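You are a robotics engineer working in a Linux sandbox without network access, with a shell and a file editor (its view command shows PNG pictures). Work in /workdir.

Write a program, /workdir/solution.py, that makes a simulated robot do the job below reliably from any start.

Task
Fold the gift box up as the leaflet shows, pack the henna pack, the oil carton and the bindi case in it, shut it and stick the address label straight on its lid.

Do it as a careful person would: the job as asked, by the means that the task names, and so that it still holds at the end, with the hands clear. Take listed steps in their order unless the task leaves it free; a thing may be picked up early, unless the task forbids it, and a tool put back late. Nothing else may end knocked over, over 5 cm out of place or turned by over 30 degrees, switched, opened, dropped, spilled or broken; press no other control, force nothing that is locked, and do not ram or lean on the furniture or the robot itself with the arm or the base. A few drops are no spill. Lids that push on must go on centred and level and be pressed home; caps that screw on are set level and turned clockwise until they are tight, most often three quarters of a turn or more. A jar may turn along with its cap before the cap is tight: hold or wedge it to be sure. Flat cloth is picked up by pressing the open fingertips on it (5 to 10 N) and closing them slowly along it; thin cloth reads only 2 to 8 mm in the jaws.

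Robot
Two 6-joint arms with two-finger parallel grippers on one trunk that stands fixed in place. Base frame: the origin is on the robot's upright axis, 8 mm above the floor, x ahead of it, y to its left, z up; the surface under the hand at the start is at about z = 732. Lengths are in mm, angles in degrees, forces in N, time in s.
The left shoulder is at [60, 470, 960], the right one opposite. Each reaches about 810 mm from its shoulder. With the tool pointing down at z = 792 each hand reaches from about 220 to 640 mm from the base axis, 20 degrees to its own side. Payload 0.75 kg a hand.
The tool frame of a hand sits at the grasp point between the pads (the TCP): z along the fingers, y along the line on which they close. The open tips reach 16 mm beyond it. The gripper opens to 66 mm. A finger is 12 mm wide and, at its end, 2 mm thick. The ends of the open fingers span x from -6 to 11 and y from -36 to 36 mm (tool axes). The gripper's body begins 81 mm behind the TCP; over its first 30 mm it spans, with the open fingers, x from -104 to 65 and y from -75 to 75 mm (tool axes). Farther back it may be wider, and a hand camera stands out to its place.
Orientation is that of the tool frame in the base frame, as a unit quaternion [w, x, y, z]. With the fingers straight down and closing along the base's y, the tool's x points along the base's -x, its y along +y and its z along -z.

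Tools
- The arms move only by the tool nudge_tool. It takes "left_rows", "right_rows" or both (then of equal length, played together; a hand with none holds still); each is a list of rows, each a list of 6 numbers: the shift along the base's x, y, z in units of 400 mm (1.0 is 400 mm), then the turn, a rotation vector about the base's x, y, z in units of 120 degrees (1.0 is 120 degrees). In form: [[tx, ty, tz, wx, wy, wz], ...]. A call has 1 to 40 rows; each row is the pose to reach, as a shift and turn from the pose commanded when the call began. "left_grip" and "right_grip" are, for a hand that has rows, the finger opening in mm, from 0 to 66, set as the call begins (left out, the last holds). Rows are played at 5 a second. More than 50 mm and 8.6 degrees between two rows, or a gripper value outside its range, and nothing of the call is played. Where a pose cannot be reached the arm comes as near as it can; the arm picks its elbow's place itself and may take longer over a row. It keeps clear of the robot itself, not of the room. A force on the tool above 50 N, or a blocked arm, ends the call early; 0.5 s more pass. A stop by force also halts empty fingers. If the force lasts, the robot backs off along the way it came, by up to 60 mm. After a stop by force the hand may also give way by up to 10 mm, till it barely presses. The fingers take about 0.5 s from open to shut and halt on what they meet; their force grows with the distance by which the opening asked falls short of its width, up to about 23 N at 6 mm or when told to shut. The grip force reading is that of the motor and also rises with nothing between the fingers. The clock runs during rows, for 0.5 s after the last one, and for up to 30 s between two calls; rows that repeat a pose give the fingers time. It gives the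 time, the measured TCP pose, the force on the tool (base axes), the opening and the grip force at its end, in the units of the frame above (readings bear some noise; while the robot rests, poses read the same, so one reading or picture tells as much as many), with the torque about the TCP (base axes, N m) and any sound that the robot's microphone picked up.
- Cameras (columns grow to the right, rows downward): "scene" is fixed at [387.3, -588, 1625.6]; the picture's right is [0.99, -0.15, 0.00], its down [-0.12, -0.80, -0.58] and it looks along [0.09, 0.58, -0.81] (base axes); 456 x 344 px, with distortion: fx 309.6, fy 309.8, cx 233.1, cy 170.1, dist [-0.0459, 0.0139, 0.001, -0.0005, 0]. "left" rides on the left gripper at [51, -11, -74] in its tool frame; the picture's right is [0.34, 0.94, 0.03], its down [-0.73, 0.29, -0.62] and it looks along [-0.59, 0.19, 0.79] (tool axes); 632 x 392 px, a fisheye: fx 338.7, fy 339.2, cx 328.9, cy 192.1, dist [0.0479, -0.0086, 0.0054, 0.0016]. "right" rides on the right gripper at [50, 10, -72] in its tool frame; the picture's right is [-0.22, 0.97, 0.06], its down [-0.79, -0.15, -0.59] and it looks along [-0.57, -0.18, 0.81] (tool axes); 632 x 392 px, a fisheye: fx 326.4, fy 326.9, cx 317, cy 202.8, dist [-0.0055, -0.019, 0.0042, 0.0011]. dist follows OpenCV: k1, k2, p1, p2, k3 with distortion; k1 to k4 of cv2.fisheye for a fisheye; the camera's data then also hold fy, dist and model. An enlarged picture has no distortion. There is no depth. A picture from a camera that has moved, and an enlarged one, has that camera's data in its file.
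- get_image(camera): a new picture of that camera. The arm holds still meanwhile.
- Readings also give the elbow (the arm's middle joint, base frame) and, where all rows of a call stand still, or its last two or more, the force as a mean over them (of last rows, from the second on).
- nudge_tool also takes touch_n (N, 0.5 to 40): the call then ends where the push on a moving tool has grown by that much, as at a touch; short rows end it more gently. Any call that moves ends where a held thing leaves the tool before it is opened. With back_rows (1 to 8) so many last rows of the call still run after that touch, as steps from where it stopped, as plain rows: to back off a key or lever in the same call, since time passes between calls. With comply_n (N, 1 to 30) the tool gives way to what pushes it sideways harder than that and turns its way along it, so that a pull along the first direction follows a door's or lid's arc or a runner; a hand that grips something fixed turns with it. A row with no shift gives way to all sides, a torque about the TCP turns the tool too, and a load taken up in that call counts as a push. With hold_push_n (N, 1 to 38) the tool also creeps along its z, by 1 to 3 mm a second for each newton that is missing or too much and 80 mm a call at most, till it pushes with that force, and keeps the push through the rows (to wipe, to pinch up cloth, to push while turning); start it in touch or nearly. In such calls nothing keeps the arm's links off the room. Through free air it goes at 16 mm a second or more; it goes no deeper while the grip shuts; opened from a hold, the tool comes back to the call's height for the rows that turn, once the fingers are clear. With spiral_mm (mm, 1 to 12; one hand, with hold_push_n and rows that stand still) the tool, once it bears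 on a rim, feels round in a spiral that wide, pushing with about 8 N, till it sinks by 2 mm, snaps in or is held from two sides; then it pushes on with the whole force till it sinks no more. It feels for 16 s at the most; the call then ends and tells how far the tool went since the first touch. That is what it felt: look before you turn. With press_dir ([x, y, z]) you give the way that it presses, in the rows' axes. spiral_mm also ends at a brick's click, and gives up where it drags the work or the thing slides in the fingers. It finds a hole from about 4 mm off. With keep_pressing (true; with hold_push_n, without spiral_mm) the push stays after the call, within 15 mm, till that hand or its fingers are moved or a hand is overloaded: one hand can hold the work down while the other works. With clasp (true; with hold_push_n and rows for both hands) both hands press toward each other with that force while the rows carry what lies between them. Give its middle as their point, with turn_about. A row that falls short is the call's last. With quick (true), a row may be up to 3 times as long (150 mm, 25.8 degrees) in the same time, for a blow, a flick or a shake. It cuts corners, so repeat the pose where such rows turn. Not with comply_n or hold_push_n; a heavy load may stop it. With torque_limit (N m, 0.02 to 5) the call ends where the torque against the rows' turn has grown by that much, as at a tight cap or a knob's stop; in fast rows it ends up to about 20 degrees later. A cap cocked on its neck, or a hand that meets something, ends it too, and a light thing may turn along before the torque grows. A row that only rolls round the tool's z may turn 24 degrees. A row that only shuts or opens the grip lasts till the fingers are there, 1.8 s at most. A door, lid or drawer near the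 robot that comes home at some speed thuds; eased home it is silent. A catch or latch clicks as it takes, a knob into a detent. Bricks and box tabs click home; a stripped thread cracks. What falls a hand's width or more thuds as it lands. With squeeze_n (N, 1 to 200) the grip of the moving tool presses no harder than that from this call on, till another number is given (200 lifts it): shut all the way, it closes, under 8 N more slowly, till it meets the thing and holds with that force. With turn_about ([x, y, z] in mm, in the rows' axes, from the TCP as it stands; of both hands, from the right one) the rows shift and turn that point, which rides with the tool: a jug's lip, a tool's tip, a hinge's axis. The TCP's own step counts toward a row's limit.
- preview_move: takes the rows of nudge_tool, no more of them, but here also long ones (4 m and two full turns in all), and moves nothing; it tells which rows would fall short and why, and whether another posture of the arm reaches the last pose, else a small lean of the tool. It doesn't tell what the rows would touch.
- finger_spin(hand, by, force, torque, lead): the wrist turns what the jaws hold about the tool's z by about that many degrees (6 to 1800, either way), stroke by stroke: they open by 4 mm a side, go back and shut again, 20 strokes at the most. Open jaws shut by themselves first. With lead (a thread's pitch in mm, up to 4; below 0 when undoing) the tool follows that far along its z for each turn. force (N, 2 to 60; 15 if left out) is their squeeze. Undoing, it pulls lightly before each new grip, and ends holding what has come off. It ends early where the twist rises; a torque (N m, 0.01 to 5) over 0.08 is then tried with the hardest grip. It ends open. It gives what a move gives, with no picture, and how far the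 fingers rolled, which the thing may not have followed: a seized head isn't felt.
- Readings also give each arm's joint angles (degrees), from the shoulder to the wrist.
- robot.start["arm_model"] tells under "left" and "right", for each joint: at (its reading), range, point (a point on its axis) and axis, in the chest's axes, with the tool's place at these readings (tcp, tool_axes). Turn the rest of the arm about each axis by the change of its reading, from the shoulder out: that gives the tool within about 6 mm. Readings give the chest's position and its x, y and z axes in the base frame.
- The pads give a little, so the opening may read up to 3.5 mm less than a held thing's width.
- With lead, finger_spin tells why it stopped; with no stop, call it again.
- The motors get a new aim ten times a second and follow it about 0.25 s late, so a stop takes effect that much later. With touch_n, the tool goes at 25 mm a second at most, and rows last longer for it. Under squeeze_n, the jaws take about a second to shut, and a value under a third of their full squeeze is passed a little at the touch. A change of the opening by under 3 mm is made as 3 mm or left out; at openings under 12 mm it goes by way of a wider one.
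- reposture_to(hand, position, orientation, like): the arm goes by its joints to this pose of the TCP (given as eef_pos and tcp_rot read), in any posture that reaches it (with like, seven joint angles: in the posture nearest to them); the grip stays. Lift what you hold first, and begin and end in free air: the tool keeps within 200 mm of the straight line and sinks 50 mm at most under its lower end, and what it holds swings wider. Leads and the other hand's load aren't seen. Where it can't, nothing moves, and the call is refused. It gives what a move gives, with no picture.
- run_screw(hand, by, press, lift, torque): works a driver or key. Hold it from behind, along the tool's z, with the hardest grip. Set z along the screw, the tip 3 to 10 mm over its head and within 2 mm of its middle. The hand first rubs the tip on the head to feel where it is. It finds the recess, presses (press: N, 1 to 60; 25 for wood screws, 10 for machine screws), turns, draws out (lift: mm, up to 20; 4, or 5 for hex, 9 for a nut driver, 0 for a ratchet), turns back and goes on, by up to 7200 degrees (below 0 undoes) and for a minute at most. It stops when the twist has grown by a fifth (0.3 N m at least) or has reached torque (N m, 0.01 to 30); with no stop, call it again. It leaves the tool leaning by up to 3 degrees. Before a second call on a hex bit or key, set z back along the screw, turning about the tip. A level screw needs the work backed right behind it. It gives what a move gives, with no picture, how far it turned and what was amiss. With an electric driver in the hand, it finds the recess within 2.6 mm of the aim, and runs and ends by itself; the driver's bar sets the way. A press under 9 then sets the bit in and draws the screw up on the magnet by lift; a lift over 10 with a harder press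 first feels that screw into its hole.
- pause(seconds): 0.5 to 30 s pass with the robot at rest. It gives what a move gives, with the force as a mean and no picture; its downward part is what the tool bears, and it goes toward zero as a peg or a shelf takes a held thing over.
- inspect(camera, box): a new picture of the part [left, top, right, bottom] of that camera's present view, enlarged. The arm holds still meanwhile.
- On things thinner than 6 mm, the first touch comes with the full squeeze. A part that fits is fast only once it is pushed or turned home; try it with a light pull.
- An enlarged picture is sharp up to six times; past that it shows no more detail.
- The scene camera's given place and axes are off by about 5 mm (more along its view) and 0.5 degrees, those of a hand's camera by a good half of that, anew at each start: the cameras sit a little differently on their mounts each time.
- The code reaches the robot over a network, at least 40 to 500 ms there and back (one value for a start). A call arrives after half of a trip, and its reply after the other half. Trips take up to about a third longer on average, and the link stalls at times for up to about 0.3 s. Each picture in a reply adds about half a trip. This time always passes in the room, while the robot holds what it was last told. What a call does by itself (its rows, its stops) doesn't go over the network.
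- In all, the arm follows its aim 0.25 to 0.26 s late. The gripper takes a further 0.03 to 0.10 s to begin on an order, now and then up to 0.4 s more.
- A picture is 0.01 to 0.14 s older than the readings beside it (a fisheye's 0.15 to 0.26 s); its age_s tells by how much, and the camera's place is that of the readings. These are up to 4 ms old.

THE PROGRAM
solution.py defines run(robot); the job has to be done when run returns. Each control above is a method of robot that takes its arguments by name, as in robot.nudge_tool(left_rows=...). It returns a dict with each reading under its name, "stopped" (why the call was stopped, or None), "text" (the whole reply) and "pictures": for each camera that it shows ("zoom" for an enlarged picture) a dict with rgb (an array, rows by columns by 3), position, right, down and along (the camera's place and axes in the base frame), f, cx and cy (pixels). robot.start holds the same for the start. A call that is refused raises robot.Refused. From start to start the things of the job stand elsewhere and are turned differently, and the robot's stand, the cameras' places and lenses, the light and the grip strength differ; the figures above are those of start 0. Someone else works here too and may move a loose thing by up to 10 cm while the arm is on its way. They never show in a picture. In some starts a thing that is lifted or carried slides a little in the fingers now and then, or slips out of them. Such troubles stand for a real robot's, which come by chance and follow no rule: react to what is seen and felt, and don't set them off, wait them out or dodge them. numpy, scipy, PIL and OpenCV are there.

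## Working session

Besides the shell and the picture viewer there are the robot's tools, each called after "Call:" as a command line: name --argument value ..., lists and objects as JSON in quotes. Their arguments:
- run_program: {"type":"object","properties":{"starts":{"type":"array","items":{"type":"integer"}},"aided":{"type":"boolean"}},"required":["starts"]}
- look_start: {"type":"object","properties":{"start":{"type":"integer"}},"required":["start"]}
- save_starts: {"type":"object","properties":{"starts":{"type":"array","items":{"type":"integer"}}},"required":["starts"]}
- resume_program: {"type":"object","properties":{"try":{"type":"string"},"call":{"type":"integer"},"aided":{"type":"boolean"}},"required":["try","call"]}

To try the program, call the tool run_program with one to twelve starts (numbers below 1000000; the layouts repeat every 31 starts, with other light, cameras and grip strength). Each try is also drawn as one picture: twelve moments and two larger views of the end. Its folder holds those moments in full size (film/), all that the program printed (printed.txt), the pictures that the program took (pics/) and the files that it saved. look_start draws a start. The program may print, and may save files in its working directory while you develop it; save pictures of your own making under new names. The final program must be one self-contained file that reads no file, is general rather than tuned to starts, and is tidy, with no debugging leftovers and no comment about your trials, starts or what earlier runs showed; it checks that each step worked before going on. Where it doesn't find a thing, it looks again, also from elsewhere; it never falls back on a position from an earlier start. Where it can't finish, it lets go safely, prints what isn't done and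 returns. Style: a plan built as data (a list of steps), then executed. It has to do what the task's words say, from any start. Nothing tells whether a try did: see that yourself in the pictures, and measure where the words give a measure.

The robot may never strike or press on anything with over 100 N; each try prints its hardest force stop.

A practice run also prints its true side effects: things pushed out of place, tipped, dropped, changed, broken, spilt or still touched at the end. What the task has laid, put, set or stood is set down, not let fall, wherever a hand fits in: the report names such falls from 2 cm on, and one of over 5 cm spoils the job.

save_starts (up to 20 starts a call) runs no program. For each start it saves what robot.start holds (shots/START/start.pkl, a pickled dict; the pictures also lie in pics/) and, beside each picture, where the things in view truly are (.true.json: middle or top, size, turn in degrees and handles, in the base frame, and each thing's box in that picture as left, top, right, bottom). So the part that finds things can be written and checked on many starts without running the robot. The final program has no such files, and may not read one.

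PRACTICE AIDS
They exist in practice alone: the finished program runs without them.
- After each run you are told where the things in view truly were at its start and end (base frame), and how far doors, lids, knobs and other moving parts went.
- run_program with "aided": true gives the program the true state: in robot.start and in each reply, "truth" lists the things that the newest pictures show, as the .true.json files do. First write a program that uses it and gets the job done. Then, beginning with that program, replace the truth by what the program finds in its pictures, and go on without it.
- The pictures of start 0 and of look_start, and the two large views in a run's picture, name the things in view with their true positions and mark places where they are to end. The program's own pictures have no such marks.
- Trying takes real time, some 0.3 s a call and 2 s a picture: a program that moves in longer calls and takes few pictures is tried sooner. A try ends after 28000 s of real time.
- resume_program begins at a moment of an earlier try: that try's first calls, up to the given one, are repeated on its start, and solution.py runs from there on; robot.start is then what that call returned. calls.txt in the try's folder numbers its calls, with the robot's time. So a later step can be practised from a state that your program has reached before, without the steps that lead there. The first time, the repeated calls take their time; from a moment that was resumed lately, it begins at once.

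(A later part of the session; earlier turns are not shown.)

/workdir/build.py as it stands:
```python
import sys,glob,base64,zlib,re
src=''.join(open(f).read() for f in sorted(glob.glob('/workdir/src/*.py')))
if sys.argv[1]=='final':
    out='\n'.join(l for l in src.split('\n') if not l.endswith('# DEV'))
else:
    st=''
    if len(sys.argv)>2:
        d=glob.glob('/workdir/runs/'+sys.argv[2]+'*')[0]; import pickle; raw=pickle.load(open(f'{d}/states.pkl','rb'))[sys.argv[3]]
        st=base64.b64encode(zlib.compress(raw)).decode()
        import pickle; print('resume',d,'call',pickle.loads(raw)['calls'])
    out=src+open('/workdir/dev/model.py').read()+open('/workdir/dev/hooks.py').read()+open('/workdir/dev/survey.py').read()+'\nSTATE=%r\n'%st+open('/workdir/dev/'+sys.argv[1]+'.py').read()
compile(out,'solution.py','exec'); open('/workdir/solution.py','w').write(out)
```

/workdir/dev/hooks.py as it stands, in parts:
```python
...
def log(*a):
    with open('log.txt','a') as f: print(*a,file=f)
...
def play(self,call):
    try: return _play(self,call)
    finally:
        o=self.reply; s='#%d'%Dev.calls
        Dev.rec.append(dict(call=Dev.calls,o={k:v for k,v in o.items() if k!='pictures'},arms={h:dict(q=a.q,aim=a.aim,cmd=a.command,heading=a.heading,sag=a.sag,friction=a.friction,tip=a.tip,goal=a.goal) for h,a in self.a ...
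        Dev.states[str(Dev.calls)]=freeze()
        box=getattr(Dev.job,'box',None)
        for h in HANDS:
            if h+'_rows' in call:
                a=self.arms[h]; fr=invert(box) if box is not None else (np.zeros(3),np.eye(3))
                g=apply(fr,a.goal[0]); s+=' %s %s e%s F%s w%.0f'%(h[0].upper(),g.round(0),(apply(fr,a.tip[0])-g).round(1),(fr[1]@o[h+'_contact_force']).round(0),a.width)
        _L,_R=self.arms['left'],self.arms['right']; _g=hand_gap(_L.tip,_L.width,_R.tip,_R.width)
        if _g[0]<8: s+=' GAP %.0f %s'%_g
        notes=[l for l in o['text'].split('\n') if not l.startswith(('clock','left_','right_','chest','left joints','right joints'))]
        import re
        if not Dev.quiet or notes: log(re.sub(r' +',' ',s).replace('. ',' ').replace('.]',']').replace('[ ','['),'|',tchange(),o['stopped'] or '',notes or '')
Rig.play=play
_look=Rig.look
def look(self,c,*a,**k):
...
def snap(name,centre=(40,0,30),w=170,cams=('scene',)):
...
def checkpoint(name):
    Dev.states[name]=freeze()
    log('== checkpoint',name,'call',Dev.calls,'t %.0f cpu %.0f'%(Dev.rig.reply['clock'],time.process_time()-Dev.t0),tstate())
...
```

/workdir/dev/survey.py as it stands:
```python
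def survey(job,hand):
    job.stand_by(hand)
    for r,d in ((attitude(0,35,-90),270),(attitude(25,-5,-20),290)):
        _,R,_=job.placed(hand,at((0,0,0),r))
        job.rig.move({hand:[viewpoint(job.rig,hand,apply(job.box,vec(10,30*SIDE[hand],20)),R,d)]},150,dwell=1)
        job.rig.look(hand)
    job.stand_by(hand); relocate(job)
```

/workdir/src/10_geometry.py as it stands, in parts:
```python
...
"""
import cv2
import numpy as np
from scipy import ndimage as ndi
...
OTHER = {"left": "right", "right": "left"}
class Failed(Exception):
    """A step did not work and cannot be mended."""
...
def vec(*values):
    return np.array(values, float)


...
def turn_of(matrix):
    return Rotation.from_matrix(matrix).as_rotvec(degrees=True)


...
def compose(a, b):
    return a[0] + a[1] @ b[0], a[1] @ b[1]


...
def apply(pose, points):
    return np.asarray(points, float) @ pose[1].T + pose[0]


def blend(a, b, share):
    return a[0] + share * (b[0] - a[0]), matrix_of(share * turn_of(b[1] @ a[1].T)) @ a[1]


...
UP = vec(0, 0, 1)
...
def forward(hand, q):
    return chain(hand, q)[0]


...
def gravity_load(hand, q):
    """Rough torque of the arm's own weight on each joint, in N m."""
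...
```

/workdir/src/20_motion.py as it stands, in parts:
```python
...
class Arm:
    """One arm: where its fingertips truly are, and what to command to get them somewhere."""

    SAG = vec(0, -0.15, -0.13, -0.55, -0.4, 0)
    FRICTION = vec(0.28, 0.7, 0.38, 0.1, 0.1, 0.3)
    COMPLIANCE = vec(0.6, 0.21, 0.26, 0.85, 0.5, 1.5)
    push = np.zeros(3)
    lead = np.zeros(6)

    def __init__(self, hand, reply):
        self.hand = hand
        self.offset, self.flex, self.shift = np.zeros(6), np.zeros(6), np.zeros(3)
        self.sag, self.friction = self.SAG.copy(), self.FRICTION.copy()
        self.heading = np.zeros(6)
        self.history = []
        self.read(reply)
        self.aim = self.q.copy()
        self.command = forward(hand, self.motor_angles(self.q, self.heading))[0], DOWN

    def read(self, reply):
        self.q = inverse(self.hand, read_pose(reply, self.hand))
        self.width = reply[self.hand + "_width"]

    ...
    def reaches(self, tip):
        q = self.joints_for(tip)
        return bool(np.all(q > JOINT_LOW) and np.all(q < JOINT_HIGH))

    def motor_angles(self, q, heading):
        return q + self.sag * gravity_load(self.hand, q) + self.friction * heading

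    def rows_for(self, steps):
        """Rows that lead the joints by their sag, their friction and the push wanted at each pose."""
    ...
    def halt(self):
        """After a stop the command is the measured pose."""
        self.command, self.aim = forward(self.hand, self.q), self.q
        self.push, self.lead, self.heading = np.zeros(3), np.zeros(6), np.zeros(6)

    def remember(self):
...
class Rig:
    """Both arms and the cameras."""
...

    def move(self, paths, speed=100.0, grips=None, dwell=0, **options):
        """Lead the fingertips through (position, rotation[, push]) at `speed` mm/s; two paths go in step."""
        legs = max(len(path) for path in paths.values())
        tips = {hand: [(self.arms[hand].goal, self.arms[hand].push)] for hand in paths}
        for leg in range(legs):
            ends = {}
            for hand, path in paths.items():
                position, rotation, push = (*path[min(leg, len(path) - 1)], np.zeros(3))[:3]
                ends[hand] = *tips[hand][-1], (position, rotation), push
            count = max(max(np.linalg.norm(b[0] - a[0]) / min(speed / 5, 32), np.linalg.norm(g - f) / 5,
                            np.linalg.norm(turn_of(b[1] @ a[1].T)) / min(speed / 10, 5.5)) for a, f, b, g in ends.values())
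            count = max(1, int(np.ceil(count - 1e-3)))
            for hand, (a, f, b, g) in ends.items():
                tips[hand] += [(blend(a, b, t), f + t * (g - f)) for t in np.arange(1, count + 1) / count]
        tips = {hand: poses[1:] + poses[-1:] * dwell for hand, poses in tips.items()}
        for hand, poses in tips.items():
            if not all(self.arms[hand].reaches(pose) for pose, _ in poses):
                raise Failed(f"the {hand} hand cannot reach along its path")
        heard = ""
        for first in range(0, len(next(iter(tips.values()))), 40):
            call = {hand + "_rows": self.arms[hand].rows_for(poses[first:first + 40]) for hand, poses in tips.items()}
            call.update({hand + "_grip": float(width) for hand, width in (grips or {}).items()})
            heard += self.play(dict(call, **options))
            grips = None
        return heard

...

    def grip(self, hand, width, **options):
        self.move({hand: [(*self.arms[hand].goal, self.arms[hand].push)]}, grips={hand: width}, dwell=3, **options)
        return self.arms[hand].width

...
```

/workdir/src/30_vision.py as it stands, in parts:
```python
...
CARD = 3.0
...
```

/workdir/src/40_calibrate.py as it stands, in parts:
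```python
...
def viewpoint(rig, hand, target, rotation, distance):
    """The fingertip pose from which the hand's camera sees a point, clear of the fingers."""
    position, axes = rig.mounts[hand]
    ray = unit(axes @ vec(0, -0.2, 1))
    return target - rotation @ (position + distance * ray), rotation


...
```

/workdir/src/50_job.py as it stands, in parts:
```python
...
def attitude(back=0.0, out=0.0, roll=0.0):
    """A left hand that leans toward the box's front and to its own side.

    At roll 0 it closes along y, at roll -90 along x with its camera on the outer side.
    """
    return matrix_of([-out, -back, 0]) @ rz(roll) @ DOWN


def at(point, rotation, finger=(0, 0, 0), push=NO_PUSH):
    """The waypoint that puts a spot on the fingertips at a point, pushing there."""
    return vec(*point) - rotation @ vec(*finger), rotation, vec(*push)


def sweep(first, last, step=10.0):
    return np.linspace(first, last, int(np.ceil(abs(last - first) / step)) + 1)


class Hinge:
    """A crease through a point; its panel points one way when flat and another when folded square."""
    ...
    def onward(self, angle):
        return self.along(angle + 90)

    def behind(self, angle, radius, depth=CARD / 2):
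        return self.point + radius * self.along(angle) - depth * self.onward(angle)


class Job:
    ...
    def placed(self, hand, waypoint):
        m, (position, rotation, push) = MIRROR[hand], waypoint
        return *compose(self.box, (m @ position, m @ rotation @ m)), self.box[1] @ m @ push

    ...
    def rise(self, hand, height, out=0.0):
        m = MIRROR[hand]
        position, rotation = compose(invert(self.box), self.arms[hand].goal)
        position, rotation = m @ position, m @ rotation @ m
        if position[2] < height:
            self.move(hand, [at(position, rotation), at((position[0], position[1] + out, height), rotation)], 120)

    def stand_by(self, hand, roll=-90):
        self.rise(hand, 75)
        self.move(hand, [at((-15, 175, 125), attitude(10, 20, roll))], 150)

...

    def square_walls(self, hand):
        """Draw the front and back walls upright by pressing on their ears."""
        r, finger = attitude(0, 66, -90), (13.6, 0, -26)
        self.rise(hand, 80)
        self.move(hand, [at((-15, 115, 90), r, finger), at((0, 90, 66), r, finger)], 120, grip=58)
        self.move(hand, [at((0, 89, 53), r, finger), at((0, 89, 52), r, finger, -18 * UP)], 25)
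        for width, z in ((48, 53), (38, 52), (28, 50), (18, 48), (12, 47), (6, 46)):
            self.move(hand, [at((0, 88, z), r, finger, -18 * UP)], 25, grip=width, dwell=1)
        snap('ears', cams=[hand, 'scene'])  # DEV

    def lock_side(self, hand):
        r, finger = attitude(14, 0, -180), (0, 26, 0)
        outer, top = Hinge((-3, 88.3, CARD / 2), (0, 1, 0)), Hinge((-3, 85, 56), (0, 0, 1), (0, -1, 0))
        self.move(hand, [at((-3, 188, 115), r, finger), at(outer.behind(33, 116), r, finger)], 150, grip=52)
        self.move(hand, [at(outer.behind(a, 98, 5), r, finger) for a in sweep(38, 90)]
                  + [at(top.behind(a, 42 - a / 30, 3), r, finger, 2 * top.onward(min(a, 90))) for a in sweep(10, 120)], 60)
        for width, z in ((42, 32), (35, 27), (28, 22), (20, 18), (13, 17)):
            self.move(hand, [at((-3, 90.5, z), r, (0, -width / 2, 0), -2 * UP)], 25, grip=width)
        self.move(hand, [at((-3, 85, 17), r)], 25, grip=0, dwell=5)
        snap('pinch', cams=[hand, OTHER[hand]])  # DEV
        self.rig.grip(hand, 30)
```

```bash
cd /workdir && python3 - <<'E'
s=open('src/20_motion.py').read()
s=s.replace('''        """After a stop the command is the measured pose."""
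        self.command, self.aim = forward(self.hand, self.q), self.q
        self.push, self.lead, self.heading = np.zeros(3), np.zeros(6), np.zeros(6)
''','''        """After a stop the robot commands the pose at which the arm stays where it is."""
        self.command = forward(self.hand, self.q + 0.85 * self.sag * gravity_load(self.hand, self.q))
        self.aim, self.push, self.lead, self.heading, self.trims = self.q, np.zeros(3), np.zeros(6), np.zeros(6), 1

    def trim(self):
        """After a move through free air: correct the command's zero by the running mean of the misses."""
        self.trims += 1
        self.command = blend(self.command, forward(self.hand, self.motor_angles(self.q, self.heading)), 1 / self.trims)
''')
s=s.replace('''    lead = np.zeros(6)

    def __init__''','''    lead = np.zeros(6)
    trims = 12

    def __init__''')
a=s.index('    def move(self, paths'); b=s.index('    def grip(self')
s=s[:a]+'''    def spread(self, paths, speed):
        """Each hand's waypoints as one (pose, push) for each row."""
        tips = {hand: [(self.arms[hand].goal, self.arms[hand].push)] for hand in paths}
        for leg in range(max(len(path) for path in paths.values())):
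            ends = {}
            for hand, path in paths.items():
                position, rotation, push = (*path[min(leg, len(path) - 1)], np.zeros(3))[:3]
                ends[hand] = *tips[hand][-1], (position, rotation), push
            count = max(max(np.linalg.norm(b[0] - a[0]) / min(speed / 5, 32), np.linalg.norm(g - f) / 5,
                            np.linalg.norm(turn_of(b[1] @ a[1].T)) / min(speed / 10, 5.5)) for a, f, b, g in ends.values())
            count = max(1, int(np.ceil(count - 1e-3)))
            for hand, (a, f, b, g) in ends.items():
                tips[hand] += [(blend(a, b, t), f + t * (g - f)) for t in np.arange(1, count + 1) / count]
        return {hand: poses[1:] for hand, poses in tips.items()}

    def move(self, paths, speed=100.0, grips=None, dwell=0, **options):
        """Lead the fingertips through (position, rotation[, push]) at `speed` mm/s; two paths go in step.

        Returns all that the robot told meanwhile.
        """
        tips = {hand: poses + poses[-1:] * dwell for hand, poses in self.spread(paths, speed).items()}
        for hand, poses in tips.items():
            if not all(self.arms[hand].reaches(pose) for pose, _ in poses):
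                raise Failed(f"the {hand} hand cannot reach along its path")
        heard = ""
        for first in range(0, len(next(iter(tips.values()))), 40):
            call = {hand + "_rows": self.arms[hand].rows_for(poses[first:first + 40]) for hand, poses in tips.items()}
            call.update({hand + "_grip": float(width) for hand, width in (grips or {}).items() if first == 0})
            heard += self.play(dict(call, **options))
            if self.reply["stopped"]:
                rest = {hand: [(*arm.goal, arm.push)] for hand, arm in self.arms.items()}
                for arm in self.arms.values():
                    arm.halt()
                if "left the tool" not in self.reply["stopped"]:
                    raise Failed("a hand ran into something")
                row = first + int(re.search(r"\\d+", self.reply["stopped"]).group())
                rest.update({hand: [(*pose, push) for pose, push in poses[min(row, len(poses)) - 1:]] for hand, poses in tips.items()})
                return heard + self.move(rest, speed, grips, **options)
        return heard

    def play(self, call):
        self.reply = self.robot.nudge_tool(**call)
        for arm in self.arms.values():
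            arm.read(self.reply)
        if "out of reach" in self.reply["text"]:
            raise Failed("a pose was out of reach")
        return self.reply["text"]

'''+s[b:]
open('src/20_motion.py','w').write(s)
s=open('src/10_geometry.py').read()
s=s.replace('import cv2\n','import re\n\nimport cv2\n')
open('src/10_geometry.py','w').write(s)
E
cat > dev/e3.py <<'E'
def experiment(job):
    r, finger = attitude(0, 66, -90), (13.6, 0, -26)
    for width, z in ((13, 47),):
        job.move('left', [at((0, 88, z), r, finger, -18 * UP)], 25, grip=width, dwell=1)
    job.lock_side('right'); survey(job,'right'); job.stand_by('left'); checkpoint('side')
E
python3 build.py e3 031 squared
```

```text
resume /workdir/runs/031_start1 call 152
```

Call:
resume_program --try "031_start1" --call 152 --aided true

```text
start 1: the program ran to its end; ended at 423 s after 21 calls; force stops 0; side effects: none; picture: runs/034_start1/film.png
truly, at the start (base frame, mm): gift box middle [384.0, 35.0, 745.0], turned -93.0 degrees; henna pack middle [612.0, 349.0, 759.0], turned 135.0 degrees; gift box inside top [388.0, 34.0, 746.0], turned -93.0 degrees; oil carton middle [575.0, 295.0, 761.0], turned 101.0 degrees; bindi case middle [511.0, 272.0, 759.0], turned 57.0 degrees; address label middle [411.0, -401.0, 818.0], turned -70.0 degrees; gift box left inner wall middle [394.0, 208.0, 745.0], turned to -0.0 degrees (shut 90.0, open 0.0); gift box left wall top middle [392.0, 179.0, 745.0], turned to -0.0 degrees (shut 90.0, open 0.0); gift box left outer wall middle [390.0, 149.0, 745.0], turned to -0.0 degrees (shut 90.0, open 0.0); gift box left front ear middle [313.0, 146.0, 745.0], turned to -0.0 degrees (shut 90.0, open 0.0); gift box right front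 ear middle [301.0, -68.0, 745.0], turned to -0.0 degrees (shut 90.0, open 0.0); gift box left back ear middle [466.0, 137.0, 745.0], turned to 0.0 degrees (shut 90.0, open 0.0); gift box right outer wall middle [377.0, -80.0, 745.0], turned to -0.0 degrees (shut 90.0, open 0.0); gift box right wall top middle [376.0, -110.0, 745.0], turned to -0.0 degrees (shut 90.0, open 0.0); gift box front wall middle [306.0, 39.0, 745.0], turned to 0.0 degrees (shut 90.0, open 0.0); gift box right inner wall middle [374.0, -139.0, 745.0], turned to -0.0 degrees (shut 90.0, open 0.0)
truly, at the end (base frame, mm): gift box middle [387.0, 35.0, 745.0], turned -93.0 degrees; henna pack middle [612.0, 349.0, 759.0], turned 135.0 degrees; gift box inside top [391.0, 34.0, 746.0], turned -93.0 degrees; oil carton middle [575.0, 295.0, 761.0], turned 101.0 degrees; bindi case middle [511.0, 272.0, 759.0], turned 57.0 degrees; gift box right wall top middle [379.0, -87.0, 788.0], turned to 55.3 degrees (shut 90.0, open 0.0); gift box right inner wall middle [381.0, -64.0, 804.0], turned to 46.8 degrees (shut 90.0, open 0.0); gift box left lid wing middle [458.0, 127.0, 847.0], turned to 0.0 degrees (shut 90.0, open 0.0); gift box right lid wing middle [449.0, -65.0, 847.0], turned to -10.0 degrees (shut 90.0, open 0.0); gift box left inner wall middle [397.0, 208.0, 746.0], turned to -0.0 degrees (shut 90.0, open 0.0); gift box left front ear middle [358.0, 128.0, 772.0], turned to 71.4 degrees (shut 90.0, open 0.0); gift box left wall top middle [395.0, 179.0, 746.0], turned to 0.0 degrees (shut 90.0, open 0.0); gift box right outer wall middle [380.0, -71.0, 765.0], turned to 49.5 degrees (shut 90.0, open 0.0); gift box right front ear middle [348.0, -50.0, 773.0], turned to 84.5 degrees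 (shut 90.0, open 0.0); gift box left back ear middle [426.0, 123.0, 773.0], turned to 74.8 degrees (shut 90.0, open 0.0); gift box left outer wall middle [394.0, 149.0, 745.0], turned to 1.0 degrees (shut 90.0, open 0.0)
truly, parts that move: gift box left inner wall turns from 90 (shut) to 0 (open) degrees: -0 at the start, -0 to -0 on the way, -0 at the end; gift box left wall top turns from 90 (shut) to 0 (open) degrees: -0 at the start, -0 to -0 on the way, 0 at the end; gift box left outer wall turns from 90 (shut) to 0 (open) degrees: -0 at the start, -0 to 1.8 on the way, 1 at the end; gift box left front ear turns from 90 (shut) to 0 (open) degrees: -0 at the start, -0 to 76.1 on the way, 71.4 at the end; gift box right front ear turns from 90 (shut) to 0 (open) degrees: -0 at the start, -0 to 89.5 on the way, 84.5 at the end; gift box left back ear turns from 90 (shut) to 0 (open) degrees: 0 at the start, 0 to 79.6 on the way, 74.8 at the end; gift box right outer wall turns from 90 (shut) to 0 (open) degrees: -0 at the start, -0 to 90 on the way, 49.5 at the end; gift box right wall top turns from 90 (shut) to 0 (open) degrees: -0 at the start, -0 to 98.8 on the way, 55.3 at the end
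END box[387, 35, 745] y-3 t0 F=82? B=81? lid=2? Lfe=71 Lbe=75 Lo=1? Rfe=84 Rbe=84? Ro=50 Rt=55 Ri=47 Rw=-10
```

```bash
cd /workdir && COLS=2 W=632 ./L 034 40
```

```text
runs/034_start1
10:06
#153 L [-0 59 49] e[1.8 0.9 -0.8] F[5 -2 10] w12 | box[386,33,746] y-5 t1 F=92 B=87 lid=2 Lfe=76 Lbe=79 Lo=1 Rfe=84 Rbe=85 Ro=78 Rt=1 Ri=1 Rw=-10  
#154 R [-3 -212 63] e[-0.4 -0.5 -0.7] F[1 1 2] w52 | box[386,33,747] Lbe=78  
#155 R [-3 -77 40] e[-0.2 2.3 2.6] F[-0 2 4] w52 | box[388,37,745] y-3 t0 Lfe=75 Rfe=89 Rbe=89 Ro=86 Rt=90 Ri=29  
#156 R [-3 -70 32] e[0.3 -0.7 -0.2] F[-3 -6 4] w42 | box[387,37,745] F=89 Rfe=90 Rbe=90 Ro=90 Rt=98 Ri=34  
#157 R [-3 -73 27] e[0.3 2.1 1 ] F[0 2 5] w35 | Lfe=74 Rt=99 Ri=42  
#158 R [-3 -77 22] e[0.1 1.8 0.5] F[2 5 2] w28 | Ri=58  
#159 R [-3 -81 18] e[0 5.6 4 ] F[4 11 0] w21 | box[387,36,745] Lbe=77 Lo=1 Rfe=89 Rbe=89 Ro=89 Rt=97 Ri=63  
#160 R [-3 -84 17] e[-0.7 7.3 5 ] F[4 9 -0] w17 | y-4 Lfe=73 Lbe=76 Lo=2 Rt=84 Ri=82  
#161 R [-3 -85 17] e[-0.7 8.1 5.2] F[2 8 -2] w17 | Rt=83 Ri=83  
  snap 2 pinch box[387, 36, 745] y-4 t0 F=89? B=87? lid=2? Lfe=73 Lbe=76 Lo=2 Rfe=89 Rbe=89 Ro=89 Rt=83 Ri=84 Rw=-10?
#164 R [-3 -85 17] e[-0.7 9 5.1] F[-0 2 -1] w31 | Ro=88 Rt=80 Ri=75  
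#165 R [-3 -85 75] e[0.9 0.6 -0.2] F[0 -0 -2] w30 | box[387,35,747] y-3 t2 Lfe=72 Lo=2 Rfe=86 Rbe=84 Ro=53 Rt=57 Ri=48  
#166 R [-15 -175 125] e[0.5 0.2 0.5] F[3 5 -2] w30 | Rt=55  
#167 R [-23 -170 111] e[0.5 -0.1 -1.4] F[-0 2 3] w30 | Ri=47  
#169 R [-135 -7 142] e[0.9 -0 0.1] F[-0 -9 -0] w30 | Lbe=75  
#171 R [-15 -175 125] e[1.5 -0.2 1.9] F[4 4 -2] w30 | F=90  
  relocate [386.72  34.79 744.69] -3.4
#172 L [1 57 75] e[-0.7 -0.7 0.2] F[3 -1 -5] w13 | box[387,35,745] t0 F=82 B=81 Lfe=71 Lo=1  
#173 L [-15 175 125] e[0.8 -0.9 1.9] F[4 -2 -2] w13 | Rfe=84 Ro=50  
== checkpoint side call 173 t 422 cpu 0 box[387, 35, 745] y-3 t0 F=82? B=81? lid=2? Lfe=71 Lbe=75 Lo=1? Rfe=84 Rbe=84? Ro=50 Rt=55 Ri=47 Rw=-10
```

View /workdir/pics/m.png

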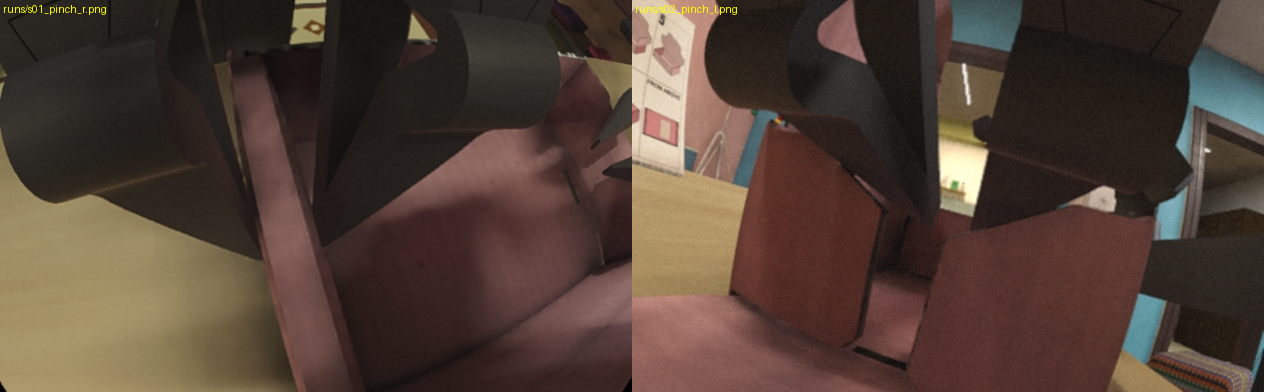

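```bash
cd /workdir && cat > dev/e3.py <<'E'
def experiment(job):
    hand='right'; r=attitude(14, 0, -180)
    job.box=compose(job.box,(vec(1,3,0),np.eye(3)))
    for width, z in ((36, 24), (36,9)):
        job.move(hand, [at((-3, 90.5, z), r, (0, -width / 2, 0), -2 * UP)], 25, grip=width)
    for width in (28,21,15):
        job.move(hand, [at((-3, 90, 9), r, (0, -width / 2, 0))], 25, grip=width)
    job.move(hand, [at((-3, 85, 9), r)], 25, grip=0, dwell=5)
    log(job.rig.reply['right_gripper_force'])
    snap('pinch', cams=[hand, OTHER[hand]])
    job.move(hand, [at((-3, 85, 9), r,push=-10*UP)], 25, dwell=3)
    job.rig.grip(hand, 30)
    snap('open', cams=[hand, OTHER[hand]])
E
python3 build.py e3 034 156
```

```text
resume /workdir/runs/034_start1 call 156
```

Call:
resume_program --try "034_start1" --call 156 --aided true

```text
start 1: the program ran to its end; ended at 409 s after 14 calls; force stops 0; side effects: bk box is still touched; bk box left front ear is still touched; bk box left back ear is still touched; picture: runs/035_start1/film.png
truly, at the start (base frame, mm): gift box middle [384.0, 35.0, 745.0], turned -93.0 degrees; henna pack middle [612.0, 349.0, 759.0], turned 135.0 degrees; gift box inside top [388.0, 34.0, 746.0], turned -93.0 degrees; oil carton middle [575.0, 295.0, 761.0], turned 101.0 degrees; bindi case middle [511.0, 272.0, 759.0], turned 57.0 degrees; address label middle [411.0, -401.0, 818.0], turned -70.0 degrees; gift box left inner wall middle [394.0, 208.0, 745.0], turned to -0.0 degrees (shut 90.0, open 0.0); gift box left wall top middle [392.0, 179.0, 745.0], turned to -0.0 degrees (shut 90.0, open 0.0); gift box left outer wall middle [390.0, 149.0, 745.0], turned to -0.0 degrees (shut 90.0, open 0.0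); gift box left front ear middle [313.0, 146.0, 745.0], turned to -0.0 degrees (shut 90.0, open 0.0); gift box right front ear middle [301.0, -68.0, 745.0], turned to -0.0 degrees (shut 90.0, open 0.0); gift box left back ear middle [466.0, 137.0, 745.0], turned to 0.0 degrees (shut 90.0, open 0.0); gift box right outer wall middle [377.0, -80.0, 745.0], turned to -0.0 degrees (shut 90.0, open 0.0); gift box right wall top middle [376.0, -110.0, 745.0], turned to -0.0 degrees (shut 90.0, open 0.0); gift box front wall middle [306.0, 39.0, 745.0], turned to 0.0 degrees (shut 90.0, open 0.0); gift box right inner wall middle [374.0, -139.0, 745.0], turned to -0.0 degrees (shut 90.0, open 0.0)
truly, at the end (base frame, mm): gift box middle [387.0, 37.0, 745.0], turned -93.0 degrees; henna pack middle [612.0, 349.0, 759.0], turned 135.0 degrees; gift box inside top [391.0, 37.0, 746.0], turned -93.0 degrees; oil carton middle [575.0, 295.0, 761.0], turned 101.0 degrees; bindi case middle [511.0, 272.0, 759.0], turned 57.0 degrees; address label middle [411.0, -401.0, 818.0], turned -70.0 degrees; gift box right outer wall middle [382.0, -52.0, 771.0], turned to 89.7 degrees (shut 90.0, open 0.0); gift box right inner wall middle [383.0, -45.0, 774.0], turned to 104.2 degrees (shut 90.0, open 0.0); gift box right wall top middle [382.0, -48.0, 799.0], turned to 74.7 degrees (shut 90.0, open 0.0); gift box left front ear middle [363.0, 129.0, 770.0], turned to 73.9 degrees (shut 90.0, open 0.0); gift box left back ear middle [423.0, 125.0, 771.0], turned to 77.2 degrees (shut 90.0, open 0.0); gift box right back ear middle [413.0, -50.0, 771.0], turned to 89.4 degrees (shut 90.0, open 0.0); gift box left outer wall middle [394.0, 152.0, 745.0], turned to 0.8 degrees (shut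 90.0, open 0.0); gift box left lid wing middle [447.0, 130.0, 848.0], turned to 0.0 degrees (shut 90.0, open 0.0); gift box left wall top middle [396.0, 181.0, 745.0], turned to 0.0 degrees (shut 90.0, open 0.0); gift box front wall middle [336.0, 40.0, 771.0], turned to 90.1 degrees (shut 90.0, open 0.0)
truly, parts that move: gift box left inner wall turns from 90 (shut) to 0 (open) degrees: -0 at the start, -0 to -0 on the way, -0 at the end; gift box left wall top turns from 90 (shut) to 0 (open) degrees: -0 at the start, -0 to -0 on the way, 0 at the end; gift box left outer wall turns from 90 (shut) to 0 (open) degrees: -0 at the start, -0 to 1.8 on the way, 0.8 at the end; gift box left front ear turns from 90 (shut) to 0 (open) degrees: -0 at the start, -0 to 76.1 on the way, 73.9 at the end; gift box right front ear turns from 90 (shut) to 0 (open) degrees: -0 at the start, -0 to 89.5 on the way, 89.5 at the end; gift box left back ear turns from 90 (shut) to 0 (open) degrees: 0 at the start, 0 to 79.6 on the way, 77.2 at the end; gift box right outer wall turns from 90 (shut) to 0 (open) degrees: -0 at the start, -0 to 90 on the way, 89.7 at the end; gift box right wall top turns from 90 (shut) to 0 (open) degrees: -0 at the start, -0 to 98.7 on the way, 74.7 at the end
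END box[387, 37, 745] y-3 t0 F=90? B=87? lid=2? Lfe=74 Lbe=77 Rfe=90 Rbe=89 Ro=90 Rt=75 Ri=104 Rw=-10?
```

```bash
cd /workdir && COLS=2 W=500 ./L 035 40
```

```text
runs/035_start1
10:09
#157 R [-3 -73 24] e[-0.2 1.8 1.4] F[-2 -5 4] w36 | box[387,37,745] y-3 t0 F=89 B=87 lid=2 Lfe=74 Lbe=78 Rfe=90 Rbe=90 Ro=90 Rt=99 Ri=41 Rw=-10  
#158 R [-3 -73 9] e[1.2 2.9 3 ] F[1 2 4] w36 | Ri=50  
#159 R [-3 -76 9] e[0.8 2.8 2 ] F[2 8 -3] w28 | Ri=59  
#160 R [-3 -80 9] e[1.4 2.3 2.8] F[-1 0 0] w20 | box[388,37,745] Lo=2 Rfe=89 Rbe=89 Ro=89 Rt=82 Ri=84 stopped in row 1 (right hand): the held thing left the tool; the commanded pose is now the measured one ['stopped in row 1 (right hand): the held thing left t
#161 L [-1 56 49] e[1 1.9 -1.1] F[2 1 21] w11 R [-3 -80 9] e[1.3 2.2 2.4] F[1 2 5] w20 | box[387,37,744] F=90 Lfe=75  
#162 R [-3 -83 9] e[1.3 2.5 2.4] F[0 -1 4] w14 | box[387,37,745] Lfe=74 Rt=72 Ri=101 stopped in row 1 (right hand): the held thing left the tool; the commanded pose is now the measured one ['stopped in row 1 (right hand): the held thing left the tool; the comm
#163 L [-1 56 49] e[0.9 1.9 -1 ] F[3 -1 21] w11 R [-3 -83 9] e[1.3 2.5 2.4] F[-1 -4 2] w14 | box[387,37,744] Lfe=75  
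#164 R [-3 -85 9] e[1.3 2.7 2.1] F[4 8 -3] w8 | box[387,37,745] Lfe=74 Rfe=90 Rbe=90 Ro=90 Rt=70 Ri=110  
26.6
  snap 2 pinch box[387, 37, 745] y-3 t0 F=90? B=87? lid=2? Lfe=74 Lbe=78 Rfe=90 Rbe=90 Ro=90 Rt=70 Ri=110 Rw=-10?
#167 R [-3 -85 9] e[1.4 2.5 2.4] F[0 1 14] w8 | Lbe=77  
#168 R [-3 -85 9] e[-1.4 -3.2 -5.4] F[0 1 12] w30 | Rt=74 Ri=105  
  snap 4 open box[387, 37, 745] y-3 t0 F=90? B=87? lid=2? Lfe=74 Lbe=77 Rfe=90 Rbe=89 Ro=90 Rt=75 Ri=104 Rw=-10?
```

```bash
cd /workdir && cat > dev/e3.py <<'E'
def experiment(job):
    hand='right'; r=attitude(14, 0, -180)
    job.move(hand, [at((-3, 85, 9), r), at((-3, 85, 70), r)], 60)
    r=attitude(0, 10, -110)
    job.move(hand, [at((0, 84, 64), r)], 100, grip=0, dwell=2)
    for f in (5,10,15,20,30):
        job.move(hand, [at((0, 84, 57), r,push=-f*UP)], 25, dwell=2)
    snap('press', cams=[hand])
    job.move(hand, [at((0, 84, 57), r),at((0,84,80),r)], 60)
    job.stand_by('left'); survey(job,'right'); checkpoint('side')
    for r,d in ((attitude(10,35,-90),130),):
        _,R,_=job.placed('left',at((0,0,0),r))
        job.rig.move({'left':[viewpoint(job.rig,'left',apply(job.box,vec(0,-80,10)),R,210)]},150,dwell=1)
    snap('in',cams=['left'])
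E
sed -i "s/,o\['stopped'\] or '',notes or '')/,[n[:70] for n in notes] or '')/" dev/hooks.py
python3 build.py e3 035 168
```

```text
resume /workdir/runs/035_start1 call 168
```

Call:
resume_program --try "035_start1" --call 168 --aided true

```text
start 1: the program ran to its end; ended at 445 s after 19 calls; force stops 0; side effects: none; picture: runs/036_start1/film.png
truly, at the start (base frame, mm): gift box middle [384.0, 35.0, 745.0], turned -93.0 degrees; henna pack middle [612.0, 349.0, 759.0], turned 135.0 degrees; gift box inside top [388.0, 34.0, 746.0], turned -93.0 degrees; oil carton middle [575.0, 295.0, 761.0], turned 101.0 degrees; bindi case middle [511.0, 272.0, 759.0], turned 57.0 degrees; address label middle [411.0, -401.0, 818.0], turned -70.0 degrees; gift box left inner wall middle [394.0, 208.0, 745.0], turned to -0.0 degrees (shut 90.0, open 0.0); gift box left wall top middle [392.0, 179.0, 745.0], turned to -0.0 degrees (shut 90.0, open 0.0); gift box left outer wall middle [390.0, 149.0, 745.0], turned to -0.0 degrees (shut 90.0, open 0.0); gift box left front ear middle [313.0, 146.0, 745.0], turned to -0.0 degrees (shut 90.0, open 0.0); gift box right front ear middle [301.0, -68.0, 745.0], turned to -0.0 degrees (shut 90.0, open 0.0); gift box left back ear middle [466.0, 137.0, 745.0], turned to 0.0 degrees (shut 90.0, open 0.0); gift box right outer wall middle [377.0, -80.0, 745.0], turned to -0.0 degrees (shut 90.0, open 0.0); gift box right wall top middle [376.0, -110.0, 745.0], turned to -0.0 degrees (shut 90.0, open 0.0); gift box front wall middle [306.0, 39.0, 745.0], turned to 0.0 degrees (shut 90.0, open 0.0); gift box right inner wall middle [374.0, -139.0, 745.0], turned to -0.0 degrees (shut 90.0, open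 0.0)
truly, at the end (base frame, mm): gift box middle [388.0, 36.0, 745.0], turned -93.0 degrees; henna pack middle [612.0, 349.0, 759.0], turned 135.0 degrees; gift box inside top [392.0, 36.0, 746.0], turned -93.0 degrees; oil carton middle [575.0, 295.0, 761.0], turned 101.0 degrees; bindi case middle [511.0, 272.0, 759.0], turned 57.0 degrees; address label middle [411.0, -401.0, 818.0], turned -70.0 degrees; gift box front wall middle [336.0, 39.0, 771.0], turned to 89.8 degrees (shut 90.0, open 0.0); gift box lid middle [442.0, 34.0, 848.0], turned to 1.2 degrees (shut 90.0, open 0.0); gift box back wall middle [440.0, 34.0, 771.0], turned to 87.7 degrees (shut 90.0, open 0.0); gift box left front ear middle [362.0, 129.0, 770.0], turned to 72.6 degrees (shut 90.0, open 0.0); gift box right wall top middle [384.0, -49.0, 798.0], turned to 82.1 degrees (shut 90.0, open 0.0); gift box right inner wall middle [384.0, -45.0, 773.0], turned to 97.0 degrees (shut 90.0, open 0.0); gift box right front ear middle [354.0, -47.0, 770.0], turned to 89.4 degrees (shut 90.0, open 0.0); gift box left back ear middle [423.0, 125.0, 771.0], turned to 76.4 degrees (shut 90.0, open 0.0); gift box right outer wall middle [383.0, -52.0, 771.0], turned to 89.5 degrees (shut 90.0, open 0.0); gift box left lid wing middle [447.0, 130.0, 848.0], turned to 0.0 degrees (shut 90.0, open 0.0)
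truly, parts that move: gift box left inner wall turns from 90 (shut) to 0 (open) degrees: -0 at the start, -0 to -0 on the way, -0 at the end; gift box left wall top turns from 90 (shut) to 0 (open) degrees: -0 at the start, -0 to -0 on the way, 0 at the end; gift box left outer wall turns from 90 (shut) to 0 (open) degrees: -0 at the start, -0 to 1.8 on the way, 0.8 at the end; gift box left front ear turns from 90 (shut) to 0 (open) degrees: -0 at the start, -0 to 76.1 on the way, 72.6 at the end; gift box right front ear turns from 90 (shut) to 0 (open) degrees: -0 at the start, -0 to 89.5 on the way, 89.4 at the end; gift box left back ear turns from 90 (shut) to 0 (open) degrees: 0 at the start, 0 to 79.6 on the way, 76.4 at the end; gift box right outer wall turns from 90 (shut) to 0 (open) degrees: -0 at the start, -0 to 90 on the way, 89.5 at the end; gift box right wall top turns from 90 (shut) to 0 (open) degrees: -0 at the start, -0 to 98.7 on the way, 82.1 at the end
END box[388, 36, 745] y-3 t0 F=90 B=88 lid=1 Lfe=73 Lbe=76 Rfe=89 Rbe=89? Ro=90 Rt=82 Ri=97 Rw=-10?
```

```bash
cd /workdir && COLS=2 W=632 ./L 036 40
```

```text
runs/036_start1
10:11
#169 R [-3 -85 70] e[-0.1 0.1 -0.8] F[-1 0 -4] w30 | box[387,37,745] y-3 t0 F=90 B=87 lid=2 Lfe=74 Lbe=77 Rfe=90 Rbe=89 Ro=90 Rt=76 Ri=103 Rw=-10 
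#170 R [-0 -84 64] e[-2.2 1.3 -0.1] F[3 6 -2] w0 | Rt=77 Ri=102 
#171 R [-0 -84 57] e[-2.9 -0.3 -1 ] F[-4 -3 10] w0 | Rbe=90 Rt=81 Ri=98 ['heard: click']
#172 R [-0 -84 57] e[-2.9 -0.3 -1 ] F[-2 -1 14] w0 |  
#173 R [-0 -84 57] e[-2.7 -0.8 -1 ] F[-2 -3 18] w0 | Lfe=73 Rfe=89 Rbe=89 
#174 R [-0 -84 57] e[-2.7 -0.8 -1 ] F[-1 -3 23] w0 | Rt=82 
#175 R [-0 -84 57] e[-2.6 -0.7 -1.1] F[0 2 30] w0 | Ri=97 
  snap 1 press box[387, 37, 745] y-3 t0 F=90? B=87? lid=2? Lfe=73 Lbe=77 Rfe=89 Rbe=89 Ro=90 Rt=82 Ri=97 Rw=-10
#177 R [-0 -84 80] e[-1.9 0.1 -1.1] F[0 0 -3] w0 |  
#178 L [-1 56 75] e[-0.1 0.3 -0.1] F[4 -2 -3] w13 | box[388,36,745] t1 Lbe=76 
#179 L [-15 175 125] e[-0.9 0.4 0.1] F[2 -1 -2] w13 | B=88 
#180 R [-15 -175 125] e[0.1 1.2 0.7] F[3 4 -1] w0 | t0 
#181 R [-23 -170 111] e[-1.6 0.4 -2.3] F[0 1 1] w0 |  
#183 R [-135 -7 142] e[0.5 0.3 0.2] F[-1 -8 0] w0 | lid=1 
#185 R [-15 -175 125] e[-0.4 0.3 0.8] F[3 4 -1] w0 |  
  relocate [387.6   36.28 744.69] -2.8
== checkpoint side call 185 t 442 cpu 0 box[388, 36, 745] y-3 t0 F=90? B=88? lid=1? Lfe=73 Lbe=76 Rfe=89 Rbe=89? Ro=90 Rt=82 Ri=97 Rw=-10
#186 L [-23 1 77] e[-0 1.2 -1.4] F[-2 3 2] w13 |  
  snap 2 in box[388, 36, 745] y-3 t0 F=90 B=88 lid=1 Lfe=73 Lbe=76 Rfe=89 Rbe=89? Ro=90 Rt=82 Ri=97 Rw=-10?
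```

View /workdir/pics/m.png

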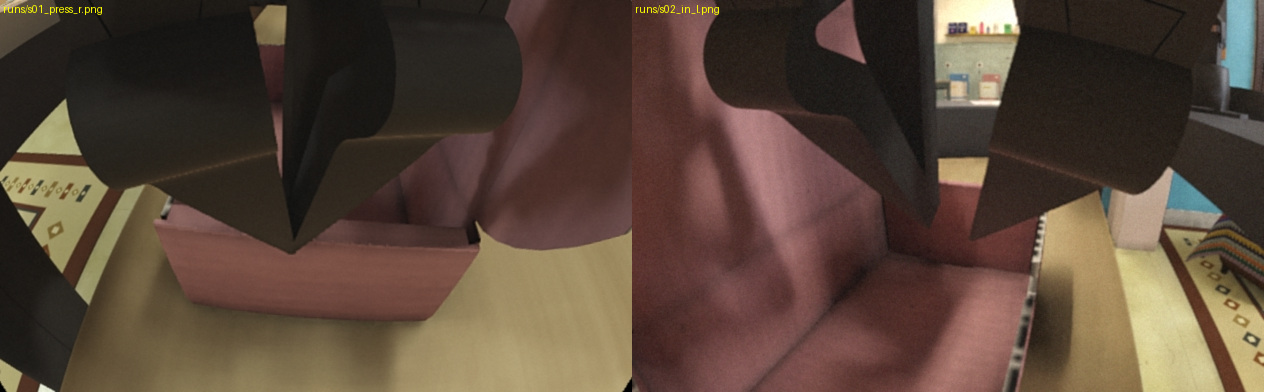

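```bash
cd /workdir
python3 - <<'E'
s=open('src/50_job.py').read()
a=s.index('    def square_walls'); 
s=s[:a]+'''    def square_walls(self, hand):
        """Draw the front and back walls upright and hold them so: pinch both ears' ends and stroke them down."""
        r = attitude(25, 0, -180)
        self.rise(hand, 70)
        self.move(hand, [at((-20, 92, 75), r), at((8, 92, 16), r)], 120, grip=40)
        for stroke in range(2):
            if stroke:
                self.rig.grip(hand, 16)
                self.move(hand, [at((8, 85, 6), r), at((8, 85, 16), r)], 60)
            self.move(hand, [at((8, 85, 16), r)], 10, grip=0, dwell=8, squeeze_n=9)
            self.move(hand, [at((8, 85, 5), r, push=-25 * UP)], 15, dwell=2)
        snap('ears', cams=[hand, 'scene'])  # DEV

    def lock_side(self, hand):
        r, finger = attitude(14, 12, -180), (0, 26, 0)
        outer, top = Hinge((-3, 88.3, CARD / 2), (0, 1, 0)), Hinge((-3, 85, 56), (0, 0, 1), (0, -1, 0))
        self.move(hand, [at((-3, 188, 115), r, finger), at(outer.behind(33, 116), r, finger)], 150, grip=52)
        self.move(hand, [at(outer.behind(a, 98, 5), r, finger) for a in sweep(38, 90)]
                  + [at(top.behind(a, 42 - a / 30, 3), r, finger, 2 * top.onward(min(a, 90))) for a in sweep(10, 120)], 60)
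        for width, z, out in ((42, 32, 9), (36, 24, 6), (36, 9, 4), (26, 9, 2)):
            self.move(hand, [at((-3, 90.5, z), attitude(14, out, -180), (0, -width / 2, 0), -2 * UP)], 25, grip=width)
        r = attitude(14, 0, -180)
        self.move(hand, [at((-3, 85, 9), r)], 25, grip=0, dwell=5)
        self.rig.grip(hand, 30)
        self.move(hand, [at((-3, 85, 66), r)], 80)
        r = attitude(5, 10, -120)
        self.move(hand, [at((0, 84, 64), r)], 100, grip=0, dwell=1)
        heard = self.move(hand, [at((0, 84, 56), r), at((0, 84, 56), r, push=-20 * UP), at((0, 84, 56), r), at((0, 84, 75), r)], 40)
        return "click" in heard
'''
open('src/50_job.py','w').write(s)
E
cat > dev/e3.py <<'E'
def experiment(job):
    job.square_walls('left'); checkpoint('squared')
    job.lock_side('right'); job.rig.grip('left',40,squeeze_n=200); job.stand_by('left'); survey(job,'right'); checkpoint('side')
E
python3 dev/dry.py e3 031 raised; python3 build.py e3 031 raised
```

```text
  _m/lock_side R wide -260 fin+1 13
  _m/lock_side R wide -251 fin+1 0
  _m/lock_side R hands 7 rail/rail 3
resume /workdir/runs/031_start1 call 142
```

Call:
resume_program --try "031_start1" --call 142 --aided true

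```text
start 1: the program ran to its end; ended at 417 s after 22 calls; force stops 1, the hardest at 60 N; side effects: bk box is still touched; picture: runs/037_start1/film.png
truly, at the start (base frame, mm): gift box middle [384.0, 35.0, 745.0], turned -93.0 degrees; henna pack middle [612.0, 349.0, 759.0], turned 135.0 degrees; gift box inside top [388.0, 34.0, 746.0], turned -93.0 degrees; oil carton middle [575.0, 295.0, 761.0], turned 101.0 degrees; bindi case middle [511.0, 272.0, 759.0], turned 57.0 degrees; address label middle [411.0, -401.0, 818.0], turned -70.0 degrees; gift box left inner wall middle [394.0, 208.0, 745.0], turned to -0.0 degrees (shut 90.0, open 0.0); gift box left wall top middle [392.0, 179.0, 745.0], turned to -0.0 degrees (shut 90.0, open 0.0); gift box left outer wall middle [390.0, 149.0, 745.0], turned to -0.0 degrees (shut 90.0, open 0.0); gift box left front ear middle [313.0, 146.0, 745.0], turned to -0.0 degrees (shut 90.0, open 0.0); gift box right front ear middle [301.0, -68.0, 745.0], turned to -0.0 degrees (shut 90.0, open 0.0); gift box left back ear middle [466.0, 137.0, 745.0], turned to 0.0 degrees (shut 90.0, open 0.0); gift box right outer wall middle [377.0, -80.0, 745.0], turned to -0.0 degrees (shut 90.0, open 0.0); gift box right wall top middle [376.0, -110.0, 745.0], turned to -0.0 degrees (shut 90.0, open 0.0); gift box front wall middle [306.0, 39.0, 745.0], turned to 0.0 degrees (shut 90.0, open 0.0); gift box right inner wall middle [374.0, -139.0, 745.0], turned to -0.0 degrees (shut 90.0, open 0.0)
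truly, at the end (base frame, mm): gift box middle [387.0, 28.0, 745.0], turned -94.0 degrees; henna pack middle [612.0, 349.0, 759.0], turned 135.0 degrees; gift box inside top [391.0, 28.0, 746.0], turned -94.0 degrees; oil carton middle [575.0, 295.0, 761.0], turned 101.0 degrees; bindi case middle [511.0, 272.0, 759.0], turned 57.0 degrees; gift box left outer wall middle [395.0, 143.0, 745.0], turned to 0.0 degrees (shut 90.0, open 0.0); gift box left front ear middle [360.0, 117.0, 773.0], turned to 85.2 degrees (shut 90.0, open 0.0); gift box left back ear middle [427.0, 115.0, 773.0], turned to 79.2 degrees (shut 90.0, open 0.0); gift box left wall top middle [397.0, 173.0, 745.0], turned to 0.1 degrees (shut 90.0, open 0.0); gift box right front ear middle [347.0, -60.0, 773.0], turned to 75.5 degrees (shut 90.0, open 0.0); gift box right back ear middle [415.0, -64.0, 773.0], turned to 75.1 degrees (shut 90.0, open 0.0); gift box left inner wall middle [399.0, 202.0, 745.0], turned to 0.0 degrees (shut 90.0, open 0.0); gift box right lid wing middle [453.0, -72.0, 846.0], turned to -10.0 degrees (shut 90.0, open 0.0); gift box right outer wall middle [379.0, -86.0, 751.0], turned to 14.4 degrees (shut 90.0, open 0.0); gift box right wall top middle [377.0, -114.0, 759.0], turned to 1.0 degrees (shut 90.0, open 0.0); gift box right inner wall middle [375.0, -142.0, 767.0], turned to 1.1 degrees (shut 90.0, open 0.0)
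truly, parts that move: gift box left inner wall turns from 90 (shut) to 0 (open) degrees: -0 at the start, -0 to -0 on the way, 0 at the end; gift box left wall top turns from 90 (shut) to 0 (open) degrees: -0 at the start, -0 to 0.1 on the way, 0.1 at the end; gift box left outer wall turns from 90 (shut) to 0 (open) degrees: -0 at the start, -0 to 1 on the way, 0 at the end; gift box left front ear turns from 90 (shut) to 0 (open) degrees: -0 at the start, -0 to 85.9 on the way, 85.2 at the end; gift box right front ear turns from 90 (shut) to 0 (open) degrees: -0 at the start, -0 to 93.1 on the way, 75.5 at the end; gift box left back ear turns from 90 (shut) to 0 (open) degrees: 0 at the start, 0 to 88.9 on the way, 79.2 at the end; gift box right outer wall turns from 90 (shut) to 0 (open) degrees: -0 at the start, -0 to 78.3 on the way, 14.4 at the end; gift box right wall top turns from 90 (shut) to 0 (open) degrees: -0 at the start, -0.5 to 5.3 on the way, 1 at the end
ng")
<run_path>.Failed: a hand ran into something

END box[387, 28, 745] y-4 t0 F=74? B=92? lid=3? Lfe=85 Lbe=79 Rfe=76 Rbe=75 Ro=14 Rt=1 Ri=1? Rw=-10
```

```bash
cd /workdir && COLS=2 W=500 ./L 037 40
```

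```text
runs/037_start1
10:15
#143 L [-14 33 70] e[0.5 -1.2 -0.1] F[0 0 -3] w30 | box[386,33,745] y-5 t0 F=74 B=72 lid=3 Lfe=71 Lbe=79 Rfe=84 Rbe=85 Ro=78 Rt=1 Ri=1 Rw=-10 
#144 L [8 92 16] e[-0.8 1.1 -0.4] F[-3 3 2] w40 |  
#145 L [8 85 16] e[0.4 -0.9 -1.3] F[-1 3 3] w2 | box[386,30,745] y-4 Lfe=86 Lbe=89 
#146 L [8 85 5] e[-2.9 2.2 -0.5] F[-2 1 31] w3 | B=86 Lfe=85 Lbe=85 
#147 L [8 85 5] e[-2.9 0.8 -0.3] F[0 2 27] w14 | B=82 Lbe=80 
#148 L [8 85 16] e[-2 -1.1 -0.9] F[-0 -0 -3] w16 | box[386,29,745] B=78 Lbe=81 
#149 L [8 85 16] e[-1.5 -2.1 0.8] F[0 -0 1] w2 | box[386,28,745] B=77 Lfe=86 Lbe=88 
#150 L [8 85 5] e[-4.7 0.2 -0.6] F[-4 1 29] w3 | B=92 Lfe=85 Lbe=86 
  snap 2 ears box[386, 28, 745] y-4 t0 F=74 B=92 lid=3? Lfe=85 Lbe=86 Rfe=84 Rbe=85? Ro=78? Rt=1? Ri=1? Rw=-10
== checkpoint squared call 152 t 387 cpu 0 box[386, 28, 745] y-4 t0 F=74 B=92 lid=3? Lfe=85 Lbe=86 Rfe=84 Rbe=85? Ro=78? Rt=1? Ri=1? Rw=-10
#153 R [-2 -212 58] e[0.2 -1.5 -0.7] F[1 -0 2] w52 |  
#154 R [-2 -76 34] e[-0.8 -1.6 -2.9] F[0 1 2] w52 | box[387,28,745] Rbe=75 Ro=4 
#155 R [-3 -70 35] e[-0.6 -2.1 -3.8] F[-2 -5 1] w42 | Rfe=86 
#156 R [-3 -73 26] e[0.4 -2.3 -3.2] F[-2 -6 2] w36 |  
#157 R [-3 -73 10] e[0.7 -2.2 -2.3] F[-3 -6 1] w36 | Rfe=85 
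#158 R [-3 -78 9] e[0.3 -1.8 -2.2] F[-3 -6 2] w26 | Rfe=86 
#159 R [-3 -85 9] e[1.4 -0.6 -0.8] F[-0 -0 -4] w2 | Rfe=93 
#160 R [-3 -85 9] e[1.7 -0.3 0.1] F[0 -0 -3] w30 | Rfe=84 
#161 R [-3 -85 66] e[1.4 -0 -0.5] F[1 0 -3] w30 |  
#162 R [-0 -84 64] e[-3.2 3.9 0.2] F[2 7 -1] w0 |  
#163 R [-0 -84 75] e[0.8 -0.7 -1 ] F[-0 -0 -3] w0 | box[387,28,746] t1 Lo=1 Rfe=76 Ro=5 
#164 L [8 85 5] e[-4.4 9.1 0.6] F[-1 -1 1] w35 | box[387,28,745] t0 Lbe=79 Ro=14 ['stops so far: 1, the hardest at 60 N', 'stopped in row 1 (left hand): the force on the tool passed its limit a']
Traceback (most recent call last):
<run_path>.Failed: a hand ran into something
```

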